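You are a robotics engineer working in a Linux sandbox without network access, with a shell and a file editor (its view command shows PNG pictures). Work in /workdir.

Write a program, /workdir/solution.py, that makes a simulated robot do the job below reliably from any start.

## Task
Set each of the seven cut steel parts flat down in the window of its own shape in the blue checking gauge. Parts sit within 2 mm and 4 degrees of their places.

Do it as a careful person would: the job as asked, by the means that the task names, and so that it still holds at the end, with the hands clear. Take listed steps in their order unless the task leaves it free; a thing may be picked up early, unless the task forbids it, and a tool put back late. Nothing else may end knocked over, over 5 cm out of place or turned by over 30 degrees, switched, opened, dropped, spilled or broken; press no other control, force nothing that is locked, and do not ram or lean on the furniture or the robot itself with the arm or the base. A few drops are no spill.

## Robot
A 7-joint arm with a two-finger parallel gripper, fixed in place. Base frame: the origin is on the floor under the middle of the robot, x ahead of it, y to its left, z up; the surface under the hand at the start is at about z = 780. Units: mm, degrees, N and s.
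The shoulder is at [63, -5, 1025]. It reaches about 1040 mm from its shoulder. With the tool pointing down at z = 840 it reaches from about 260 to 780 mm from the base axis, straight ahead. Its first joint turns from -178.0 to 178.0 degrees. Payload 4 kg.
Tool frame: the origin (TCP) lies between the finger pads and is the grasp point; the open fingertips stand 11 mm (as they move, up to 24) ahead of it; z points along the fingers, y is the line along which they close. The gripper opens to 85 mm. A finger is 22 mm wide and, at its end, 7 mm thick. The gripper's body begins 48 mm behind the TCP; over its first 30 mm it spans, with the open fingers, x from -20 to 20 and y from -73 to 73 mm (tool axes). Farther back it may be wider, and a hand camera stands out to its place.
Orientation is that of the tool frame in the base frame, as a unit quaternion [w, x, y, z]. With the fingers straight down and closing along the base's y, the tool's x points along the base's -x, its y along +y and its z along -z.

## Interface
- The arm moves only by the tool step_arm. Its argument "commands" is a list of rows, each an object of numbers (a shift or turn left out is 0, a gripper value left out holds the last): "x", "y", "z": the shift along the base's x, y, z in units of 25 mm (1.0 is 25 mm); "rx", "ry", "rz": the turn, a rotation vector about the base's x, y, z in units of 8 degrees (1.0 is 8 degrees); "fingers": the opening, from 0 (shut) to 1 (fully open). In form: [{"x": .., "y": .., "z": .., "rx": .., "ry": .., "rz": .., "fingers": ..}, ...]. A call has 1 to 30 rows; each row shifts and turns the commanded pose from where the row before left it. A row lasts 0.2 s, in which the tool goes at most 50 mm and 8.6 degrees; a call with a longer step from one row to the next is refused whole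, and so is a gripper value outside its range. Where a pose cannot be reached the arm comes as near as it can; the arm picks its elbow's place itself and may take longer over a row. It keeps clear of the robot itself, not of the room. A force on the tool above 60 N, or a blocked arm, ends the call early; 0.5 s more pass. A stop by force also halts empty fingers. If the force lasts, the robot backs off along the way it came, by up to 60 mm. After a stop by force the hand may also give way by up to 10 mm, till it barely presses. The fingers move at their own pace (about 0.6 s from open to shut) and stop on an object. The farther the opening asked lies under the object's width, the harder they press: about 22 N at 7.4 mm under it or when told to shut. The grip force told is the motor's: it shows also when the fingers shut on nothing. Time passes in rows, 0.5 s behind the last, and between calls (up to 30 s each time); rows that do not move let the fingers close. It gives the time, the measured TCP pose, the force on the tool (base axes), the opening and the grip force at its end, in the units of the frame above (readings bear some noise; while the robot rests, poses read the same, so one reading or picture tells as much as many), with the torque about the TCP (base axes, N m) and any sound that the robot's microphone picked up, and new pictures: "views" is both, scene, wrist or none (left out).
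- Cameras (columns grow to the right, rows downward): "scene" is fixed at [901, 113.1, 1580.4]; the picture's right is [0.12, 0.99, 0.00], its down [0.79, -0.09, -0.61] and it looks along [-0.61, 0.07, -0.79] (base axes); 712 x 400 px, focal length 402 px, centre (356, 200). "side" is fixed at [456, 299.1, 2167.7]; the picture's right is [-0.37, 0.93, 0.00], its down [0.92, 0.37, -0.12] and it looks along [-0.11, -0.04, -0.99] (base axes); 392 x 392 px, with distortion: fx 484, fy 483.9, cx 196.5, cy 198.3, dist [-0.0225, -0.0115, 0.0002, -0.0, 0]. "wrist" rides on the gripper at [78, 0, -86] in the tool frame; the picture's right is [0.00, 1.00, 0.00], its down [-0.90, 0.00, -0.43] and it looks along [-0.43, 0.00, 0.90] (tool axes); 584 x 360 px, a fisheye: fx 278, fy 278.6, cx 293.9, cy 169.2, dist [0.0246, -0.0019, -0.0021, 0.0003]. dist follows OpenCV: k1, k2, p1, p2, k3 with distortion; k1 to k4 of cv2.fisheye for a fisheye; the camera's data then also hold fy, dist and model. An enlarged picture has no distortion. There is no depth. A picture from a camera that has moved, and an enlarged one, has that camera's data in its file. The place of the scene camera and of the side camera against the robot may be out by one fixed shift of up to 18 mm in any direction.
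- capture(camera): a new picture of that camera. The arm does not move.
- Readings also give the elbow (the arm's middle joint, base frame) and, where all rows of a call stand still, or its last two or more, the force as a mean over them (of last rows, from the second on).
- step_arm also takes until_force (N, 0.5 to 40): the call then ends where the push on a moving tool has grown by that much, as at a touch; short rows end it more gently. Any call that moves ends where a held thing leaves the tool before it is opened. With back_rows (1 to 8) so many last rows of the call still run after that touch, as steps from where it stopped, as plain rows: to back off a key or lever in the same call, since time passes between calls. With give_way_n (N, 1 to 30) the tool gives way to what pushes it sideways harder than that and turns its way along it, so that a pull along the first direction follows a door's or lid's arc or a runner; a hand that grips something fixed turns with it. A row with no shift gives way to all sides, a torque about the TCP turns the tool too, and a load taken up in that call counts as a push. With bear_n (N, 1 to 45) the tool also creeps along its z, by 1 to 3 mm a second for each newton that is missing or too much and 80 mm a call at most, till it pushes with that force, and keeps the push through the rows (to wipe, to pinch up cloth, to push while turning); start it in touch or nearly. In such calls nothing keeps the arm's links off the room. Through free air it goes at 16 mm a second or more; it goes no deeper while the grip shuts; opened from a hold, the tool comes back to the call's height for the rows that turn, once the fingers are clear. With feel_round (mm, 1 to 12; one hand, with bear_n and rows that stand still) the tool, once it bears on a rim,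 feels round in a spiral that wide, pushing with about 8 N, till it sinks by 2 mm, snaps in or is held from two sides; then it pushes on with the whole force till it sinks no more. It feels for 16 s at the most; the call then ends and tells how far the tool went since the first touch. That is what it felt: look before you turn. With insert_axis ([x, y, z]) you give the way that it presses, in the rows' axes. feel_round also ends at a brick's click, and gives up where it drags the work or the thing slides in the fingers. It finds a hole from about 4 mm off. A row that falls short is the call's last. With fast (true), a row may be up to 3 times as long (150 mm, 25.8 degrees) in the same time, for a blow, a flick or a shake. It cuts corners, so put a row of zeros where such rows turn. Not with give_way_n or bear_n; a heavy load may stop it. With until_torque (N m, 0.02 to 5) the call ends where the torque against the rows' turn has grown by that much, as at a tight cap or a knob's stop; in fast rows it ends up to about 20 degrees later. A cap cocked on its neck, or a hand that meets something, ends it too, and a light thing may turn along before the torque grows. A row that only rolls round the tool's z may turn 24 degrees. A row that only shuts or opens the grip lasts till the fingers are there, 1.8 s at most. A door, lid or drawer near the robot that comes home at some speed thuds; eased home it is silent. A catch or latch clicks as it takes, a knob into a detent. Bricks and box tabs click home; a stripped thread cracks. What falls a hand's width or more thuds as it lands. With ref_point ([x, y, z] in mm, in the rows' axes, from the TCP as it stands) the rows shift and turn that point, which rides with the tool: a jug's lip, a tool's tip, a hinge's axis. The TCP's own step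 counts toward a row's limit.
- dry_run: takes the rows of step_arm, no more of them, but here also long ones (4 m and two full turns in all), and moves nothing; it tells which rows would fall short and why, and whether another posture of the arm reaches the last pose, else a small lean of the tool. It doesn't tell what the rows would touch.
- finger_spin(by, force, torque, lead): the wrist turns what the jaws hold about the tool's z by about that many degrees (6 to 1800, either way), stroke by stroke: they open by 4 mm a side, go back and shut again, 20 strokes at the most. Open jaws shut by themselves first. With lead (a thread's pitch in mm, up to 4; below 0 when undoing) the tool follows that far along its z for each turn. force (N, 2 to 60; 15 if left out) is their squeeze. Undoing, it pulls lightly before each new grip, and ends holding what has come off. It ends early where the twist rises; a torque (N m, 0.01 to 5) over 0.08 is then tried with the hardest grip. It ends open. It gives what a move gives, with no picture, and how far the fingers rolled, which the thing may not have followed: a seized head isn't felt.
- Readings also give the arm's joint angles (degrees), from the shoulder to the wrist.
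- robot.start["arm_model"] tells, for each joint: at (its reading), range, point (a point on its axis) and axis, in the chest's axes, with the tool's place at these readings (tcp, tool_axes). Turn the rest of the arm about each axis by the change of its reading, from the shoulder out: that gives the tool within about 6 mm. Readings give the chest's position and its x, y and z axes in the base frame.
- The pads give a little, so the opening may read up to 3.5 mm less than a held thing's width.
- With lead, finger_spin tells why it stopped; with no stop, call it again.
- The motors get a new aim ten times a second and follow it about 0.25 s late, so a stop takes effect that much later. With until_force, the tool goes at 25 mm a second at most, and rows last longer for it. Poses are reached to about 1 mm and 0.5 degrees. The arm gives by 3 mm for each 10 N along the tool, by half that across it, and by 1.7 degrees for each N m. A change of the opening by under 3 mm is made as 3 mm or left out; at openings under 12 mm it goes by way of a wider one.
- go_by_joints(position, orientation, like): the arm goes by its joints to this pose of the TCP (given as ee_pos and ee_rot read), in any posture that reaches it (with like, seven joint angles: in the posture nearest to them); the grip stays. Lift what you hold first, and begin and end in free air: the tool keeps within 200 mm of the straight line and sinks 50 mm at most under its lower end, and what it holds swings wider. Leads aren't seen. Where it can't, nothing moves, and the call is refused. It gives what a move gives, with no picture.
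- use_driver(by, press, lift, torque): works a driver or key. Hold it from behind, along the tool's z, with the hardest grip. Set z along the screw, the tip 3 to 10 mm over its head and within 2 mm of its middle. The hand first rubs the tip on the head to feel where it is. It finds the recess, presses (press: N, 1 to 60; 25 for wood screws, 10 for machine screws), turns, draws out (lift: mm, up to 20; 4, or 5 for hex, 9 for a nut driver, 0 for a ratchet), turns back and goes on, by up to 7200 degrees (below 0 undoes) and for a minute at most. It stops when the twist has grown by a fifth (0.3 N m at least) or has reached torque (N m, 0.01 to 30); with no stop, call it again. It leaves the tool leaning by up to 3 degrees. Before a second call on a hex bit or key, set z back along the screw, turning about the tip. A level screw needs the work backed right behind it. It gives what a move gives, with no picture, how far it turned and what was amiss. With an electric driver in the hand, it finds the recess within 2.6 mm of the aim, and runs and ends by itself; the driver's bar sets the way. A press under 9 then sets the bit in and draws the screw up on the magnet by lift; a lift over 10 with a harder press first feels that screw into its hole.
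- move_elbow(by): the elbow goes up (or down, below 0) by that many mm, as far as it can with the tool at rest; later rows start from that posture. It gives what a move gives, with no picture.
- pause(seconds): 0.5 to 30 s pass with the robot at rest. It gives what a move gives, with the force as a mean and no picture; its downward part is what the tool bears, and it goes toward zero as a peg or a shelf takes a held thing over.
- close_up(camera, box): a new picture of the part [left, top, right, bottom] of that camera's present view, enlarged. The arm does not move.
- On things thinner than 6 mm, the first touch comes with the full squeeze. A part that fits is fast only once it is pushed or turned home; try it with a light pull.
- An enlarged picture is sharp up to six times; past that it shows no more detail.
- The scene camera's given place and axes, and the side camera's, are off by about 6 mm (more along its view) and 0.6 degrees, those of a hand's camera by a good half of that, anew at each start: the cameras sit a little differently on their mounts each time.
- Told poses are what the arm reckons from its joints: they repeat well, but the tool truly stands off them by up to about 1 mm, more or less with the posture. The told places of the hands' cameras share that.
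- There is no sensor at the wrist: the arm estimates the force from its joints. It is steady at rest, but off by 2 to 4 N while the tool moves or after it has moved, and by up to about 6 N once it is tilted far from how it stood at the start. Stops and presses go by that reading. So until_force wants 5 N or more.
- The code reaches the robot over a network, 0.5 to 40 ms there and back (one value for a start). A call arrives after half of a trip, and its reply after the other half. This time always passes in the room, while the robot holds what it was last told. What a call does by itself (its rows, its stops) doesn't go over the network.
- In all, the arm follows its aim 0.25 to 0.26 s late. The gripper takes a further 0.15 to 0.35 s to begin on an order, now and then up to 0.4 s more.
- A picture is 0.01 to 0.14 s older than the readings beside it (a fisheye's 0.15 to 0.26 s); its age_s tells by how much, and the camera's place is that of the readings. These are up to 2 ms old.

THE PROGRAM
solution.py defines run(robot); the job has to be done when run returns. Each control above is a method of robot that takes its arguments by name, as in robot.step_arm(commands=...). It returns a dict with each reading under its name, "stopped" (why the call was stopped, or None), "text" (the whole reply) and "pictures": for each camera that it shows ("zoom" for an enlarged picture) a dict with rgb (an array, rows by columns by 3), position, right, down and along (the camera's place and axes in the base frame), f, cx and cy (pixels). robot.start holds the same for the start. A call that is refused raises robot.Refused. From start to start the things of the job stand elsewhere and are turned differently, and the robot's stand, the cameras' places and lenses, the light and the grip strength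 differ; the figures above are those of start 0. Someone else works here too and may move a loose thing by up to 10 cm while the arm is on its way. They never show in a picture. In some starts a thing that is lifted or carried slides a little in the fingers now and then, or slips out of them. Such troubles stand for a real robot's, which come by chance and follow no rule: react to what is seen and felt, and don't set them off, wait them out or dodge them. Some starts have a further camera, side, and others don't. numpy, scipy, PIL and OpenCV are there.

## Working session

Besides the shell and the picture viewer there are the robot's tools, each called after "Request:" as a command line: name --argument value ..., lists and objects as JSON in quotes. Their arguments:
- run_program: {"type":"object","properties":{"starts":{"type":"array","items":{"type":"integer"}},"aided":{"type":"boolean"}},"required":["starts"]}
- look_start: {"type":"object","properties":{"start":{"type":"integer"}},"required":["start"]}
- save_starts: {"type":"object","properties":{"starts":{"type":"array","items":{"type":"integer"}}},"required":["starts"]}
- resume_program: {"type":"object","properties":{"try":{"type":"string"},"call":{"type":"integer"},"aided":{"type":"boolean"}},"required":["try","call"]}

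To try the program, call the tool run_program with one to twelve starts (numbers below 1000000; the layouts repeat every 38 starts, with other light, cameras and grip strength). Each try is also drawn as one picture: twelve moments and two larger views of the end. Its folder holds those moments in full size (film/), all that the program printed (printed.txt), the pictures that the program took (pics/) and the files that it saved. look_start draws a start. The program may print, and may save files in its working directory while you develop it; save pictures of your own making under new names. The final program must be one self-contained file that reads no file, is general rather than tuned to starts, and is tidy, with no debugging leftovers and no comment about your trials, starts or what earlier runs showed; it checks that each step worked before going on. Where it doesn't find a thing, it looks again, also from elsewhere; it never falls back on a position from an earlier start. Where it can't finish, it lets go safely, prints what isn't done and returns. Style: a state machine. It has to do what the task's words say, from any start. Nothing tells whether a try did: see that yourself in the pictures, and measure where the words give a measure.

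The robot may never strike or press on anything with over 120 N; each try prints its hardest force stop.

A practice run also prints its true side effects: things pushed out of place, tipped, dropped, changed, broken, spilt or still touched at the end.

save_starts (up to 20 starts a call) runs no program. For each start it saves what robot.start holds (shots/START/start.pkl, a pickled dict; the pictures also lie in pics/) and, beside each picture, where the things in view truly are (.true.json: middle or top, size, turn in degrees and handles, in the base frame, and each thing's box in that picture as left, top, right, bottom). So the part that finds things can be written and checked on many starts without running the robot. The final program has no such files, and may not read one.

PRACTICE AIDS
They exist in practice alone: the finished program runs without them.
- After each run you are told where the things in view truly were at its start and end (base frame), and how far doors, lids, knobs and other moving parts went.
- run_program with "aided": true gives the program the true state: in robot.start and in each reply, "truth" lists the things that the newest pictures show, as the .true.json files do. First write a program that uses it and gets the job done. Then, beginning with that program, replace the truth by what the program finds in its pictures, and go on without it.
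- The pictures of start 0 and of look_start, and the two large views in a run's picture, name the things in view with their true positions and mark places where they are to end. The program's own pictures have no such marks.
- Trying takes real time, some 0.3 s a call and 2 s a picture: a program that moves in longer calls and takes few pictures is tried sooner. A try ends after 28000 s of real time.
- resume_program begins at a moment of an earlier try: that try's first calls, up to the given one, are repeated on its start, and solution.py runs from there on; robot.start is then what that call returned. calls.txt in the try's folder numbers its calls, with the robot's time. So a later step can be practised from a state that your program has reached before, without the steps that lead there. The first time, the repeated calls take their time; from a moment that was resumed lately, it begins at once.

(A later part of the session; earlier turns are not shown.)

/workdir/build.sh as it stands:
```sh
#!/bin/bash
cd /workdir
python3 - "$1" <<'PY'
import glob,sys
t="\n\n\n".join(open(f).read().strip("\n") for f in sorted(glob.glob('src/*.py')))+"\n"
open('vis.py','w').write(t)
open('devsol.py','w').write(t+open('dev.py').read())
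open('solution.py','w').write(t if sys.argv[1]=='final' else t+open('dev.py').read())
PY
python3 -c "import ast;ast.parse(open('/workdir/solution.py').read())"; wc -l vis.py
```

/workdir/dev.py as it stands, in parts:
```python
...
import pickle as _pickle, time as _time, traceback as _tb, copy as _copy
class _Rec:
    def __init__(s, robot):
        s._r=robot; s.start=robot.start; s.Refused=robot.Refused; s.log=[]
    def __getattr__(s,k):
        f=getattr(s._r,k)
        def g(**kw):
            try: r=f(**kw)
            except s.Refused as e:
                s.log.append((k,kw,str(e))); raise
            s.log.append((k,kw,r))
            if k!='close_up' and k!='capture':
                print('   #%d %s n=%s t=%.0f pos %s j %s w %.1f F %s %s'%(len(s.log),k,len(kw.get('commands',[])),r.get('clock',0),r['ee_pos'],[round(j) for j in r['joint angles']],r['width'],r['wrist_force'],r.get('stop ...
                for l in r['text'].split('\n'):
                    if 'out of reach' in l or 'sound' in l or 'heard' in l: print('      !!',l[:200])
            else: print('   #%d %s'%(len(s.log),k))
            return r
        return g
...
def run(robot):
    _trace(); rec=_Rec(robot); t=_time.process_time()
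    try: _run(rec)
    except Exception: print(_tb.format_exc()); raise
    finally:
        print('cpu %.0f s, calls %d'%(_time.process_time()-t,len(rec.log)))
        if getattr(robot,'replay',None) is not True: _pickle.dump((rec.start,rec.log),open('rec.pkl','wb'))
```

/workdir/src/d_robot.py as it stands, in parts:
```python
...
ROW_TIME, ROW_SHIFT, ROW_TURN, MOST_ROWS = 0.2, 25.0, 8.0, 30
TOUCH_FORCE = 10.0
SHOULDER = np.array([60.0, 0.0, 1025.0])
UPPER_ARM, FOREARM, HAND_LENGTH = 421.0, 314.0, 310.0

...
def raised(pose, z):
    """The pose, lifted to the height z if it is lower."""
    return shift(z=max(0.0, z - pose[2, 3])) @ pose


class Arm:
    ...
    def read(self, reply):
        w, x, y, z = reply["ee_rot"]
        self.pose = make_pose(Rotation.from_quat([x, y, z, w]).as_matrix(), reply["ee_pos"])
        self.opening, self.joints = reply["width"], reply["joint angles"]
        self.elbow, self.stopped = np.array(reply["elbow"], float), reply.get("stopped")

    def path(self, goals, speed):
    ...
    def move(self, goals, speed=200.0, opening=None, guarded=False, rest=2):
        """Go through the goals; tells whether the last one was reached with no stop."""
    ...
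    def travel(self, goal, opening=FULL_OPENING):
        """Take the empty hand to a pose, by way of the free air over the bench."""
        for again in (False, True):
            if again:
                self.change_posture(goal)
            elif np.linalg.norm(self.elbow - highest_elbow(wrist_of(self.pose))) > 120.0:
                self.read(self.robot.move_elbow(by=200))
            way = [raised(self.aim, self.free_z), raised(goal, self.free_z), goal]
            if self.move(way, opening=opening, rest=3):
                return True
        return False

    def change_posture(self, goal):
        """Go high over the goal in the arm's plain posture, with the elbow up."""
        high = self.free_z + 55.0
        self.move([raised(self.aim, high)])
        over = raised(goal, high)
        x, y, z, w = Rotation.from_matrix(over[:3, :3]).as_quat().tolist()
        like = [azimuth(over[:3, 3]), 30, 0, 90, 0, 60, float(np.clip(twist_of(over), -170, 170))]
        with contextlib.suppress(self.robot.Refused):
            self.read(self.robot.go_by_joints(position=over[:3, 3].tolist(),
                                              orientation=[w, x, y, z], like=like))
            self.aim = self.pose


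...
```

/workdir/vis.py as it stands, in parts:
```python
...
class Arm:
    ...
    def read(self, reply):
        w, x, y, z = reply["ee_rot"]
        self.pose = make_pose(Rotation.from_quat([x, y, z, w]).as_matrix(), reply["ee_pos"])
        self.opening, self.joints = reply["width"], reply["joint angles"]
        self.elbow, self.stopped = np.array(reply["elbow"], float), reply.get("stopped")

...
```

```bash
cd /workdir && for s in 1 5 9 22 25 34; do echo "--- $s"; grep -E "^(The|Put|There|Not|All|cpu|== (search|check_all|put_aside|approach))|left the tool|!!" runs/010_start$s/printed.txt | tr '\n' '|' | cut -c1-1500; echo; done; ls runs/010_start9; cat ev.sh; cat replay.py
```

```text
--- 1
      !! out of reach, approached as far as the arm can: row 1|== search lug |== approach lug grip ((0, -4, 0, 46), 180) lean 0 open 60|The lug is in its window.|== approach tee grip ((0, -4, 0, 22), 0) lean 0 open 36|The tee is in its window.|== approach gusset grip ((-8.5, -8.5, 45, 41), 180) lean 0 open 55|The gusset is in its window.|== approach fork grip ((0, 1, 0, 46), 0) lean 6 open 60|The fork is in its window.|== approach link grip ((0, 7, 0, 24), 0) lean 0 open 38|The link is in its window.|== approach flange grip ((0, 0, 0, 42), 180) lean 12 open 56|The flange is in its window.|== approach angle grip ((-12, 2, 0, 22), 0) lean 18 open 36|The angle is in its window.|== check_all angle |All seven parts are in the gauge.|cpu 9 s, calls 151|

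--- 5
== search lug |      !! out of reach, approached as far as the arm can: row 1|== approach lug grip ((0, -4, 0, 46), 180) lean 0 open 60|The lug is in its window.|== approach flange grip ((0, 0, 0, 42), 0) lean 0 open 56|The flange is in its window.|== approach angle grip ((-12, 2, 0, 22), 0) lean 0 open 36|The angle is in its window.|== approach tee grip ((0, -4, 0, 22), 0) lean 0 open 36|The tee is in its window.|== approach link grip ((0, 7, 0, 24), 0) lean 0 open 38|The link is in its window.|== approach gusset grip ((-8.5, -8.5, 45, 41), 0) lean 0 open 55|The gusset is in its window.|== approach fork grip ((0, 1, 0, 46), 0) lean 0 open 60|The fork is in its window.|== check_all fork |All seven parts are in the gauge.|cpu 8 s, calls 151|

--- 9
      !! out of reach, approached as far as the arm can: row 1|      !! out of reach, approached as far as the arm can: row 1|== search lug |      !! out of reach, approached as far as the arm can: row 1|      !! out of reach, approached as far as the arm can: row 9 (row 9: joint 1 at its end (1 is at the shoulder); short by 30.0 mm and 4.0 degrees)|== approach lug grip ((0, 0, 90, 61), 0) lean 0 open 75|   #29 step_arm n=6 t=57 pos [559.9, 19.9, 854.1] j [-3, 38, -8, 91, 6, 52, 64] w 10.0 F [0.2, 0.8, -0.2] stopped in row 6: the held thing left the tool; the commanded pose is now the measured one|The lug has slipped from the fingers.|== approach lug grip ((0, 0, 90, 61), 0) lean 0 open 75|The lug is in its window.|== approach fork grip ((0, 1, 0, 46), 0) lean 0 open 60|The fork is in its window.|== approach flange grip ((0, 0, 0, 42), 180) lean 0 open 56|The flange is in its window.|== approach angle grip ((-12, 2, 0, 22), 0) lean 0 open 36|The angle is in its window.|== approach gusset grip ((-8.5, -8.5, 45, 41), 180) lean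 0 open 55|The gusset is in its window.|      !! out of reach, approached as far as the arm can: row 1|== approach tee grip ((0, -4, 0, 22), 180) lean 0 open 36|The tee is in its window.|== approach link grip ((0, 7, 0, 24), 0) lean 0 open 38|The link is in its window.|== check_all link |All seven parts are in the gauge.|cpu 9 s, calls 170|

--- 22
== search lug |      !! out of reach, approached as far as the arm can: row 1|== approach lug grip ((0, -4, 0, 46), 180) lean 0 open 60|The lug is in its window.|== approach fork grip ((0, 1, 0, 46), 0) lean 0 open 60|The fork is in its window.|== approach angle grip ((-12, 2, 0, 22), 0) lean 0 open 36|The angle is in its window.|== approach gusset grip ((-8.5, -8.5, 45, 41), 0) lean 0 open 55|The gusset is in its window.|== approach tee grip ((0, -4, 0, 22), 0) lean 0 open 36|The tee is in its window.|== approach link grip ((0, 7, 0, 24), 0) lean 0 open 38|The link is in its window.|== approach flange grip ((0, 0, 0, 42), 180) lean 18 open 56|The flange is in its window.|== check_all flange |All seven parts are in the gauge.|cpu 8 s, calls 149|

--- 25
      !! out of reach, approached as far as the arm can: row 1|      !! out of reach, approached as far as the arm can: row 8 (row 8: joint 1 at its end (1 is at the shoulder); short by 4.0 mm and 5.0 degrees)|== search lug |== approach lug grip ((0, -4, 0, 46), 180) lean 0 open 60|The lug is in its window.|== approach fork grip ((0, 1, 0, 46), 0) lean 0 open 60|   #46 step_arm n=6 t=78 pos [177.9, 627.6, 857.7] j [82, 54, 6, 55, -5, 72, 44] w 12.5 F [0.1, -1.3, -1.9] stopped in row 6: the held thing left the tool; the commanded pose is now the measured one|The fork has slipped from the fingers.|== approach fork grip ((0, 1, 0, 46), 0) lean 0 open 60|The fork is in its window.|==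 approach angle grip ((-12, 2, 0, 22), 0) lean 0 open 36|The angle is in its window.|== approach tee grip ((0, -4, 0, 22), 0) lean 0 open 36|The tee is in its window.|      !! out of reach, approached as far as the arm can: row 1|== approach gusset grip ((-8.5, -8.5, 45, 41), 0) lean 0 open 55|   #109 step_arm n=6 t=169 pos [150.0, 538.3, 859.2] j [61, 47, -37, 80, 31, 62, 77] w 30.5 F [0.2, 1.0, 1.0] stopped in row 6: the held thing left the tool; the commanded pose is now the measured one|The gusset has slipped from the fingers.|== approach gusset grip ((-8.5, -8.5, 45, 41), 0) lean 0 open 55|The gusset is in its window.|== approach link grip ((0, 7, 0, 24), 0) lean 0 open 38|The link is in its window.|== approach flange grip ((0, 0, 0, 42), 0) lean 6 open 56|The flange is in its window.|== check_al

--- 34
      !! out of reach, approached as far as the arm can: row 1|== search lug |== approach lug grip ((0, -4, 0, 46), 180) lean 0 open 60|The lug is in its window.|== approach flange grip ((0, 0, 0, 42), 0) lean 0 open 56|The flange is in its window.|== approach angle grip ((-12, 2, 0, 22), 0) lean 0 open 36|The angle is in its window.|== approach gusset grip ((-8.5, -8.5, 45, 41), 180) lean 0 open 55|The gusset is in its window.|== approach link grip ((0, 7, 0, 24), 0) lean 0 open 38|The link is in its window.|== approach tee grip ((0, -4, 0, 22), 0) lean 12 open 36|The tee is in its window.|== approach fork grip ((0, 1, 0, 46), 0) lean 25 open 60|The fork is in its window.|== check_all fork |All seven parts are in the gauge.|cpu 9 s, calls 155|

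calls.txt
film
film.png
pics
printed.txt
rec.pkl
solution.py
#!/bin/bash
# short event list of a run
grep -v -E "^   #[0-9]+ (close_up|capture)|      blue" /workdir/runs/$1*/printed.txt | grep -E -A1 "^== (dropped|put_aside|search|check_all|recover)|^The|^Put|^There|^Not|^All|found|!!|refused|Traceback" | grep -v "^--" | cut -c1-150
import sys,pickle,glob
import devsol
class Done(BaseException): pass
class R:
    replay=True
    class Refused(Exception): pass
    def __init__(s,f,upto=None):
        s.start,s.log=pickle.load(open(f,'rb')); s.k=0; s.upto=upto or len(s.log)
    def __getattr__(s,k):
        def g(**kw):
            if s.k>=s.upto: raise Done()
            n,a,r=s.log[s.k]; s.k+=1
            if n!=k: print('DIVERGED',s.k,n,k); raise Done()
            if isinstance(r,str): raise s.Refused(r)
            return r
        return g
if __name__=='__main__':
    try: devsol.run(R(glob.glob('runs/%s*/rec.pkl'%sys.argv[1])[0],int(sys.argv[2]) if len(sys.argv)>2 else None))
    except Done: pass
```

```bash
cd /workdir && head -60 runs/010_start9/printed.txt | cut -c1-220; echo; head -40 runs/010_start25/printed.txt | cut -c1-220
```

```text
== find_gauge  
   #1 capture
   #2 move_elbow n=0 t=2 pos [513.9, 13.3, 1062.8] j [151, -24, 137, 80, 16, 82, 167] w 85.3 F [0.9, 1.3, 0.2] 
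      !! out of reach, approached as far as the arm can: row 1
   #3 step_arm n=24 t=8 pos [453.0, 206.6, 1025.0] j [165, -12, 133, 103, 12, 54, -8] w 85.3 F [1.3, 0.1, -0.3] 
   #4 close_up
== measure_gauge  
   #5 step_arm n=16 t=12 pos [394.0, 240.1, 1005.5] j [173, -17, 112, 111, 44, 63, -134] w 85.3 F [0.6, 0.7, 1.2] 
   #6 close_up
   #7 step_arm n=14 t=15 pos [472.1, 253.7, 1018.8] j [175, -52, 91, 79, 57, 102, -78] w 85.3 F [-0.5, -0.1, -0.8] 
   #8 close_up
   #9 move_elbow n=0 t=16 pos [472.2, 253.8, 1018.9] j [176, -49, 95, 79, 53, 99, -76] w 85.3 F [0.1, -0.1, -0.4] 
      !! out of reach, approached as far as the arm can: row 1
   #10 step_arm n=14 t=19 pos [400.8, 154.6, 995.8] j [134, -63, 53, 129, 68, 78, -38] w 85.3 F [2.1, 0.2, -0.2] 
   #11 close_up
   #12 move_elbow n=0 t=22 pos [401.1, 153.6, 996.0] j [102, -23, 72, 128, 24, 33, 14] w 85.3 F [1.2, 0.3, -0.9] 
   #13 step_arm n=12 t=25 pos [542.8, 202.9, 1010.4] j [171, -58, 106, 53, 37, 106, 60] w 85.3 F [-0.2, -0.3, 0.4] 
   #14 close_up
      blue (476.6 225.9 793.0 yaw 135.1 tilt 0.3) sup 0.98 vis 0.98
      blue (480.4 224.8 793.7 yaw 135.1 tilt 0.2) sup 0.96 vis 1.00
      blue (476.0 224.6 792.4 yaw 135.0 tilt 0.2) sup 1.00 vis 0.96
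      blue (476.9 225.8 792.8 yaw 135.1 tilt 0.3) sup 0.99 vis 0.97
      blue (473.3 222.8 793.8 yaw 135.0 tilt 0.3) sup 0.99 vis 0.98
      calib [ 0.71  2.14 -6.09] [0.05 0.23 0.07] (476.9 223.4 799.2 yaw 135.0 tilt 0.0) misfit 0.32
      blue (434.9 329.8 799.2 yaw 135.1 tilt 0.0) sup 1.00 vis 1.00
      blue (582.7 180.6 799.2 yaw 135.0 tilt 0.0) sup 0.76 vis 1.00
      blue (489.7 275.7 799.2 yaw -45.0 tilt 0.0) sup 1.00 vis 1.00
      blue (289.2 205.3 799.2 yaw 0.0 tilt 0.0) sup 0.00 vis 1.00
      blue (445.9 192.2 799.2 yaw 45.0 tilt 0.0) sup 1.00 vis 1.00
      blue (442.0 353.4 799.2 yaw -140.4 tilt 0.0) sup 0.05 vis 1.00
      blue (513.8 124.3 799.2 yaw -155.0 tilt 0.0) sup 1.00 vis 1.00
      blue (474.7 318.9 799.2 yaw -45.0 tilt 0.0) sup 0.00 vis 1.00
      blue (378.0 260.1 799.2 yaw -165.1 tilt 0.0) sup 1.00 vis 1.00
      blue (378.0 260.1 799.2 yaw 14.9 tilt 0.0) sup 1.00 vis 1.00
      blue (535.0 227.6 799.2 yaw -60.0 tilt 0.0) sup 1.00 vis 1.00
      blue (344.3 239.3 799.2 yaw -140.0 tilt 0.0) sup 0.00 vis 1.00
      blue (583.8 181.7 799.2 yaw -45.0 tilt 0.0) sup 1.00 vis 1.00
      blue (617.7 193.2 799.2 yaw 137.5 tilt 0.0) sup 0.00 vis 1.00
== choose  
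== search lug 
   #15 move_elbow n=0 t=28 pos [542.9, 202.9, 1010.5] j [174, -51, 125, 53, 23, 102, 68] w 85.3 F [-0.6, -0.6, -0.4] 
      !! out of reach, approached as far as the arm can: row 1
   #16 step_arm n=12 t=32 pos [274.7, 367.3, 973.8] j [175, -32, 95, 113, 41, 53, -32] w 85.3 F [0.7, 0.3, 0.2] 
      !! out of reach, approached as far as the arm can: row 9 (row 9: joint 1 at its end (1 is at the shoulder); short by 30.0 mm and 4.0 degrees)
   #17 step_arm n=2 t=32 pos [274.7, 367.3, 973.9] j [175, -32, 95, 113, 41, 53, -32] w 85.3 F [0.7, 0.2, 0.2] 
   #18 go_by_joints n=0 t=39 pos [248.7, 382.1, 969.0] j [50, 12, -15, 111, 5, 42, -5] w 85.3 F [0.5, -0.8, 0.5] 
   #19 step_arm n=4 t=40 pos [248.8, 382.1, 969.1] j [51, 12, -15, 111, 5, 42, -5] w 85.3 F [0.6, -0.6, 0.7] 
   #20 close_up
      found gusset (180.2 396.6 808.7 yaw 84.4 tilt 3.3) sup 0.96 vis 1.00 0.1s
      found tee (363.0 461.1 805.8 yaw -154.6 tilt 4.0) sup 0.98 vis 1.00 0.1s
      found link (290.5 347.3 809.8 yaw 127.9 tilt 4.5) sup 0.97 vis 1.00 0.1s
      found fork (291.0 500.1 808.1 yaw -38.8 tilt 1.7) sup 0.96 vis 1.00 0.1s
   #21 step_arm n=17 t=45 pos [630.9, 16.9, 968.8] j [8, 29, 10, 85, -7, 52, 6] w 85.3 F [1.7, 1.4, -0.1] 
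   #22 close_up
      found lug (557.9 19.7 799.9 yaw -109.0 tilt 4.5) sup 0.94 vis 1.00 0.1s
      found angle (648.8 94.8 806.5 yaw -38.1 tilt 2.2) sup 1.00 vis 1.00 0.1s
      found flange (669.5 -55.0 804.3 yaw 106.1 tilt 11.4) sup 0.97 vis 1.00 0.1s
== inspect lug 
   #23 step_arm n=7 t=48 pos [523.5, 18.7, 880.4] j [8, 31, 9, 97, -6, 52, 5] w 85.3 F [0.4, 0.5, -0.2] 
   #24 close_up

== find_gauge  
   #1 capture
   #2 move_elbow n=0 t=2 pos [456.5, -62.6, 1048.5] j [124, -20, 120, 92, 18, 78, 173] w 85.2 F [1.1, 1.0, -2.0] 
      !! out of reach, approached as far as the arm can: row 1
   #3 step_arm n=22 t=7 pos [364.7, 340.0, 1025.3] j [176, -20, 114, 101, 25, 58, -21] w 85.2 F [-0.9, 0.4, 1.7] 
   #4 close_up
== measure_gauge  
   #5 step_arm n=16 t=10 pos [342.7, 346.7, 1015.7] j [175, -29, 94, 106, 48, 65, -94] w 85.2 F [-2.5, -2.3, -0.7] 
      !! out of reach, approached as far as the arm can: row 8 (row 8: joint 1 at its end (1 is at the shoulder); short by 4.0 mm and 5.0 degrees)
   #6 step_arm n=2 t=11 pos [342.7, 346.6, 1015.9] j [175, -29, 95, 106, 48, 65, -94] w 85.2 F [-2.7, -2.3, -0.3] 
   #7 go_by_joints n=0 t=16 pos [322.5, 351.2, 1005.4] j [72, 12, 7, 105, 24, 53, -114] w 85.2 F [-1.6, 1.2, 0.4] 
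   #8 step_arm n=4 t=17 pos [322.7, 351.3, 1006.7] j [72, 12, 7, 105, 23, 53, -114] w 85.2 F [-2.2, 1.2, -2.4] 
   #9 close_up
   #10 step_arm n=14 t=21 pos [394.4, 391.0, 1019.4] j [51, 32, -4, 69, 9, 83, -38] w 85.2 F [-0.6, 1.2, -0.7] 
   #11 close_up
   #12 step_arm n=14 t=24 pos [354.6, 274.7, 996.9] j [21, 1, -12, 123, -25, 33, 64] w 85.2 F [-0.6, 1.4, 1.7] 
   #13 close_up
   #14 step_arm n=12 t=27 pos [473.7, 364.5, 1010.1] j [30, 49, -15, 43, -2, 103, 84] w 85.2 F [0.2, 0.5, -0.9] 
   #15 close_up
      blue (403.7 364.8 798.8 yaw 135.2 tilt 0.2) sup 1.00 vis 0.98
      blue (406.5 368.6 799.1 yaw 135.4 tilt 0.2) sup 1.00 vis 1.00
      blue (404.2 366.4 798.6 yaw 135.2 tilt 0.2) sup 1.00 vis 1.00
      blue (404.2 363.9 797.9 yaw 135.2 tilt 0.4) sup 1.00 vis 1.00
      blue (406.1 361.5 799.2 yaw 135.3 tilt 0.4) sup 0.99 vis 0.97
      calib [ 2.81 -0.46 -1.31] [ 0.26 -0.08  0.1 ] (406.9 365.0 799.7 yaw 135.1 tilt 0.0) misfit 0.26
      blue (364.8 471.3 799.7 yaw 135.2 tilt 0.0) sup 1.00 vis 1.00
      blue (512.7 322.5 799.7 yaw 135.1 tilt 0.0) sup 0.76 vis 1.00
      blue (419.6 417.3 799.7 yaw -44.9 tilt 0.0) sup 1.00 vis 1.00
      blue (276.4 401.8 799.7 yaw -49.9 tilt 0.0) sup 0.00 vis 1.00
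      blue (376.0 333.7 799.7 yaw 45.1 tilt 0.0) sup 1.00 vis 1.00
      blue (371.5 494.8 799.7 yaw -140.8 tilt 0.0) sup 0.05 vis 1.00
      blue (444.0 266.1 799.7 yaw -154.9 tilt 0.0) sup 1.00 vis 1.00
      blue (404.6 460.4 799.7 yaw -44.9 tilt 0.0) sup 0.00 vis 1.00
      blue (308.0 401.5 799.7 yaw 15.0 tilt 0.0) sup 1.00 vis 1.00
      blue (308.0 401.5 799.7 yaw -165.0 tilt 0.0) sup 1.00 vis 1.00
      blue (465.0 369.4 799.7 yaw -59.8 tilt 0.0) sup 1.00 vis 1.00
      blue (279.6 375.3 799.7 yaw -134.9 tilt 0.0) sup 0.00 vis 1.00
      blue (513.9 323.6 799.7 yaw -44.9 tilt 0.0) sup 1.00 vis 1.00
      blue (548.1 332.4 799.7 yaw 135.1 tilt 0.0) sup 0.00 vis 1.00
== choose  
```

```bash
cd /workdir && python3 - <<'E'
import re
s=open('dev.py').read()
s=s.replace("class _Rec:","""import builtins as _b
_T=[]
def _tp(*a): _T.append(' '.join(map(str,a)))
def print(*a): _tp(*a); _b.print(*a)
class _Rec:""",1)
head,tail=s.split("class _Rec:",1)
tail=tail.replace("print(","_tp(")
tail=tail.replace("except Exception: _tp(_tb.format_exc()); raise","except Exception: print(_tb.format_exc()); raise")
tail=tail.replace("        if getattr(robot,'replay',None) is not True: _pickle.dump((rec.start,rec.log),open('rec.pkl','wb'))",
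"""        if getattr(robot,'replay',None) is not True:
            _pickle.dump((rec.start,rec.log),open('rec.pkl','wb')); open('trace.txt','w').write('\\n'.join(_T)+'\\n')
        else: _b.print('\\n'.join(_T))""")
open('dev.py','w').write(head+"class _Rec:"+tail)
E
tail -12 dev.py
python3 - <<'E'
import pickle,glob
for k in range(38):
    s=pickle.load(open('/workdir/shots/%d/start.pkl'%k,'rb'))
    print(k,[round(j) for j in s['joint angles']],s['ee_pos'],s['elbow'],s['chest position'])
E
```

```text
            return h
        if hasattr(Job,n): setattr(Job,n,mk(n,getattr(Job,n)))
_run=run
def run(robot):
    _trace(); rec=_Rec(robot); t=_time.process_time()
    try: _run(rec)
    except Exception: print(_tb.format_exc()); raise
    finally:
        _tp('cpu %.0f s, calls %d'%(_time.process_time()-t,len(rec.log)))
        if getattr(robot,'replay',None) is not True:
            _pickle.dump((rec.start,rec.log),open('rec.pkl','wb')); open('trace.txt','w').write('\n'.join(_T)+'\n')
        else: _b.print('\n'.join(_T))
0 [32, 10, -11, 81, 2, 89, 137] [352.3, 253.9, 1122.1] [126.9, 34.8, 1439.1] [-0.1, 0.0, 1024.9]
1 [52, 14, 0, 81, 0, 85, 129] [317.8, 326.3, 1095.0] [127.9, 76.8, 1433.1] [0.1, 0.0, 1025.0]
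2 [69, 17, -1, 81, 0, 82, 111] [213.1, 407.3, 1075.2] [109.9, 113.0, 1426.9] [-0.1, 0.1, 1024.8]
3 [126, -52, 74, 94, 50, 100, 131] [458.5, -22.6, 1038.5] [259.9, -259.1, 1290.0] [-0.0, 0.1, 1024.9]
4 [61, 17, -2, 86, 1, 77, 117] [259.1, 379.7, 1048.7] [124.0, 104.0, 1427.1] [-0.1, 0.1, 1024.9]
5 [70, 19, -1, 87, 0, 74, 108] [198.8, 414.7, 1026.9] [110.0, 126.2, 1423.1] [-0.1, -0.1, 1024.9]
6 [61, 4, 0, 89, 0, 87, 119] [225.3, 301.1, 1119.6] [79.0, 23.1, 1444.9] [-0.2, 0.0, 1024.9]
7 [-138, -42, -87, 92, -42, 91, -129] [463.7, -40.9, 1024.4] [262.2, 200.0, 1335.0] [0.1, 0.1, 1025.0]
8 [83, 7, 0, 86, 0, 87, 97] [104.0, 361.8, 1116.6] [71.9, 49.9, 1441.9] [-0.1, -0.0, 1024.9]
9 [136, -45, 89, 81, 46, 97, 139] [513.7, 13.0, 1062.5] [281.1, -194.0, 1326.1] [0.1, 0.0, 1024.6]
10 [29, 12, -8, 78, 2, 91, 143] [380.4, 232.1, 1131.0] [135.1, 35.9, 1436.9] [0.1, -0.1, 1024.7]
11 [40, 26, -2, 70, 1, 84, 138] [434.2, 326.5, 1063.6] [204.9, 114.2, 1403.0] [0.1, 0.0, 1024.6]
12 [-42, 35, -88, 81, 35, 96, 138] [457.8, 43.9, 1100.1] [228.0, -168.0, 1372.9] [0.0, -0.0, 1024.9]
13 [57, 4, 0, 89, 0, 88, 123] [244.2, 286.0, 1122.6] [79.1, 18.9, 1445.0] [-0.1, -0.1, 1024.8]
14 [-1, 14, 31, 88, -7, 81, -147] [426.4, -171.3, 1073.4] [161.8, -8.2, 1433.0] [0.1, 0.1, 1024.8]
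15 [23, 14, -14, 76, 3, 91, 143] [399.3, 228.0, 1129.6] [152.1, 33.0, 1434.1] [-0.1, -0.0, 1024.7]
16 [62, 16, 1, 79, 0, 85, 119] [265.4, 376.3, 1093.1] [119.2, 98.9, 1430.2] [0.1, 0.2, 1024.9]
17 [118, -45, 80, 93, 45, 95, 143] [455.9, -61.0, 1048.0] [208.9, -254.1, 1326.0] [-0.2, 0.2, 1024.7]
18 [-38, 25, -64, 91, 23, 78, 151] [458.6, 40.6, 1036.1] [191.1, -112.9, 1407.9] [0.1, -0.0, 1024.7]
19 [62, 16, -2, 83, 1, 81, 116] [249.7, 381.3, 1072.4] [119.0, 99.0, 1430.1] [0.1, -0.0, 1024.8]
20 [5, 14, 30, 92, -7, 76, -154] [441.5, -127.2, 1048.1] [165.9, 1.9, 1431.9] [0.1, -0.0, 1024.6]
21 [53, 3, 0, 92, 0, 85, 126] [259.1, 272.9, 1108.5] [79.0, 15.8, 1445.1] [-0.0, -0.2, 1024.8]
22 [70, 14, 2, 77, -1, 90, 113] [215.0, 382.7, 1122.1] [99.2, 91.1, 1434.0] [-0.0, 0.2, 1024.8]
23 [78, 6, 0, 84, 0, 90, 101] [128.4, 353.8, 1131.1] [74.1, 44.0, 1443.0] [-0.1, -0.1, 1024.9]
24 [61, 16, -3, 80, 1, 84, 117] [256.2, 381.5, 1083.2] [122.0, 99.9, 1429.2] [-0.0, -0.1, 1024.8]
25 [118, -45, 81, 93, 44, 94, 144] [456.3, -62.7, 1048.3] [207.0, -253.0, 1327.9] [-0.0, 0.1, 1024.8]
26 [68, 5, 0, 88, 0, 88, 112] [187.6, 326.1, 1120.4] [78.0, 32.0, 1443.8] [0.2, 0.0, 1024.8]
27 [37, 26, -5, 71, 2, 83, 138] [440.4, 318.6, 1055.3] [211.0, 105.8, 1403.1] [0.0, -0.1, 1024.7]
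28 [-22, 23, -60, 87, 20, 82, 141] [441.0, 133.4, 1063.9] [203.1, -68.2, 1415.0] [-0.1, 0.1, 1024.8]
29 [15, 14, -20, 78, 5, 89, 145] [410.5, 206.5, 1118.6] [157.0, 20.9, 1434.0] [0.2, 0.1, 1024.9]
30 [-33, 25, -65, 90, 22, 80, 147] [453.6, 73.7, 1048.4] [197.9, -101.0, 1409.1] [-0.1, -0.0, 1024.9]
31 [57, 17, -3, 86, 1, 77, 120] [282.6, 369.7, 1045.4] [133.1, 102.0, 1425.9] [0.2, 0.1, 1024.9]
32 [9, 12, 24, 85, -5, 84, -165] [454.5, -65.4, 1090.5] [151.9, 7.9, 1434.9] [0.1, 0.1, 1025.0]
33 [17, 27, -22, 71, 10, 84, 142] [484.7, 245.4, 1060.5] [240.8, 49.0, 1401.1] [0.1, -0.2, 1024.9]
34 [86, 17, -3, 83, 1, 79, 91] [75.2, 433.8, 1058.9] [75.0, 125.0, 1425.7] [0.1, -0.0, 1024.6]
35 [-31, 24, -68, 83, 23, 88, 144] [449.7, 95.2, 1090.9] [200.0, -96.0, 1409.9] [0.0, -0.0, 1024.5]
36 [47, 12, 0, 93, 0, 75, 134] [327.0, 284.5, 1044.8] [122.8, 60.0, 1436.0] [-0.0, 0.1, 1024.7]
37 [59, 13, 0, 82, 0, 85, 120] [264.9, 351.5, 1098.9] [113.0, 77.9, 1434.9] [0.0, 0.0, 1024.9]
```

```bash
cd /workdir && python3 - <<'E'
s=open('src/d_robot.py').read()
old=s[s.index("        for again in (False, True):\n            if again:\n                self.change_posture"):s.index("            way = [raised(self.aim, self.free_z)")]
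s=s.replace(old,"""        for again in (False, True):
            if again or abs(self.joints[2]) > MOST_ARM_ROLL:
                self.change_posture(goal)
""")
s=s.replace("TOUCH_FORCE = 10.0\n","TOUCH_FORCE = 10.0\nMOST_ARM_ROLL = 55.0     # beyond this roll of the upper arm, the elbow hangs out to the side\n")
s=s.replace("""        self.opening, self.joints = reply["width"], reply["joint angles"]
        self.elbow, self.stopped = np.array(reply["elbow"], float), reply.get("stopped")
""","""        self.opening, self.joints = reply["width"], reply["joint angles"]
        self.stopped = reply.get("stopped")
""")
s=s.replace("""        self.move([raised(self.aim, high)])
        over""","""        if self.aim[2, 3] < high:
            self.move([raised(self.aim, high)])
        over""")
open('src/d_robot.py','w').write(s)
E
./build.sh dev
cat > sum.sh <<'E'
#!/bin/bash
# one line of events per run
for d in /workdir/runs/$1*; do echo "--- $(basename $d) $(tail -1 $d/trace.txt) joints:$(grep -c go_by_joints $d/trace.txt) feel:$(grep -c -E 'n=2 .*feel' $d/trace.txt)"; grep -E "^(The|Put|There|Not|A call|== (search|put_aside|find_gauge))|!!" $d/trace.txt | grep -v "is in its window" | tail -n +3 | cut -c1-140; done
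E
chmod +x sum.sh
```

```text
1266 vis.py
```

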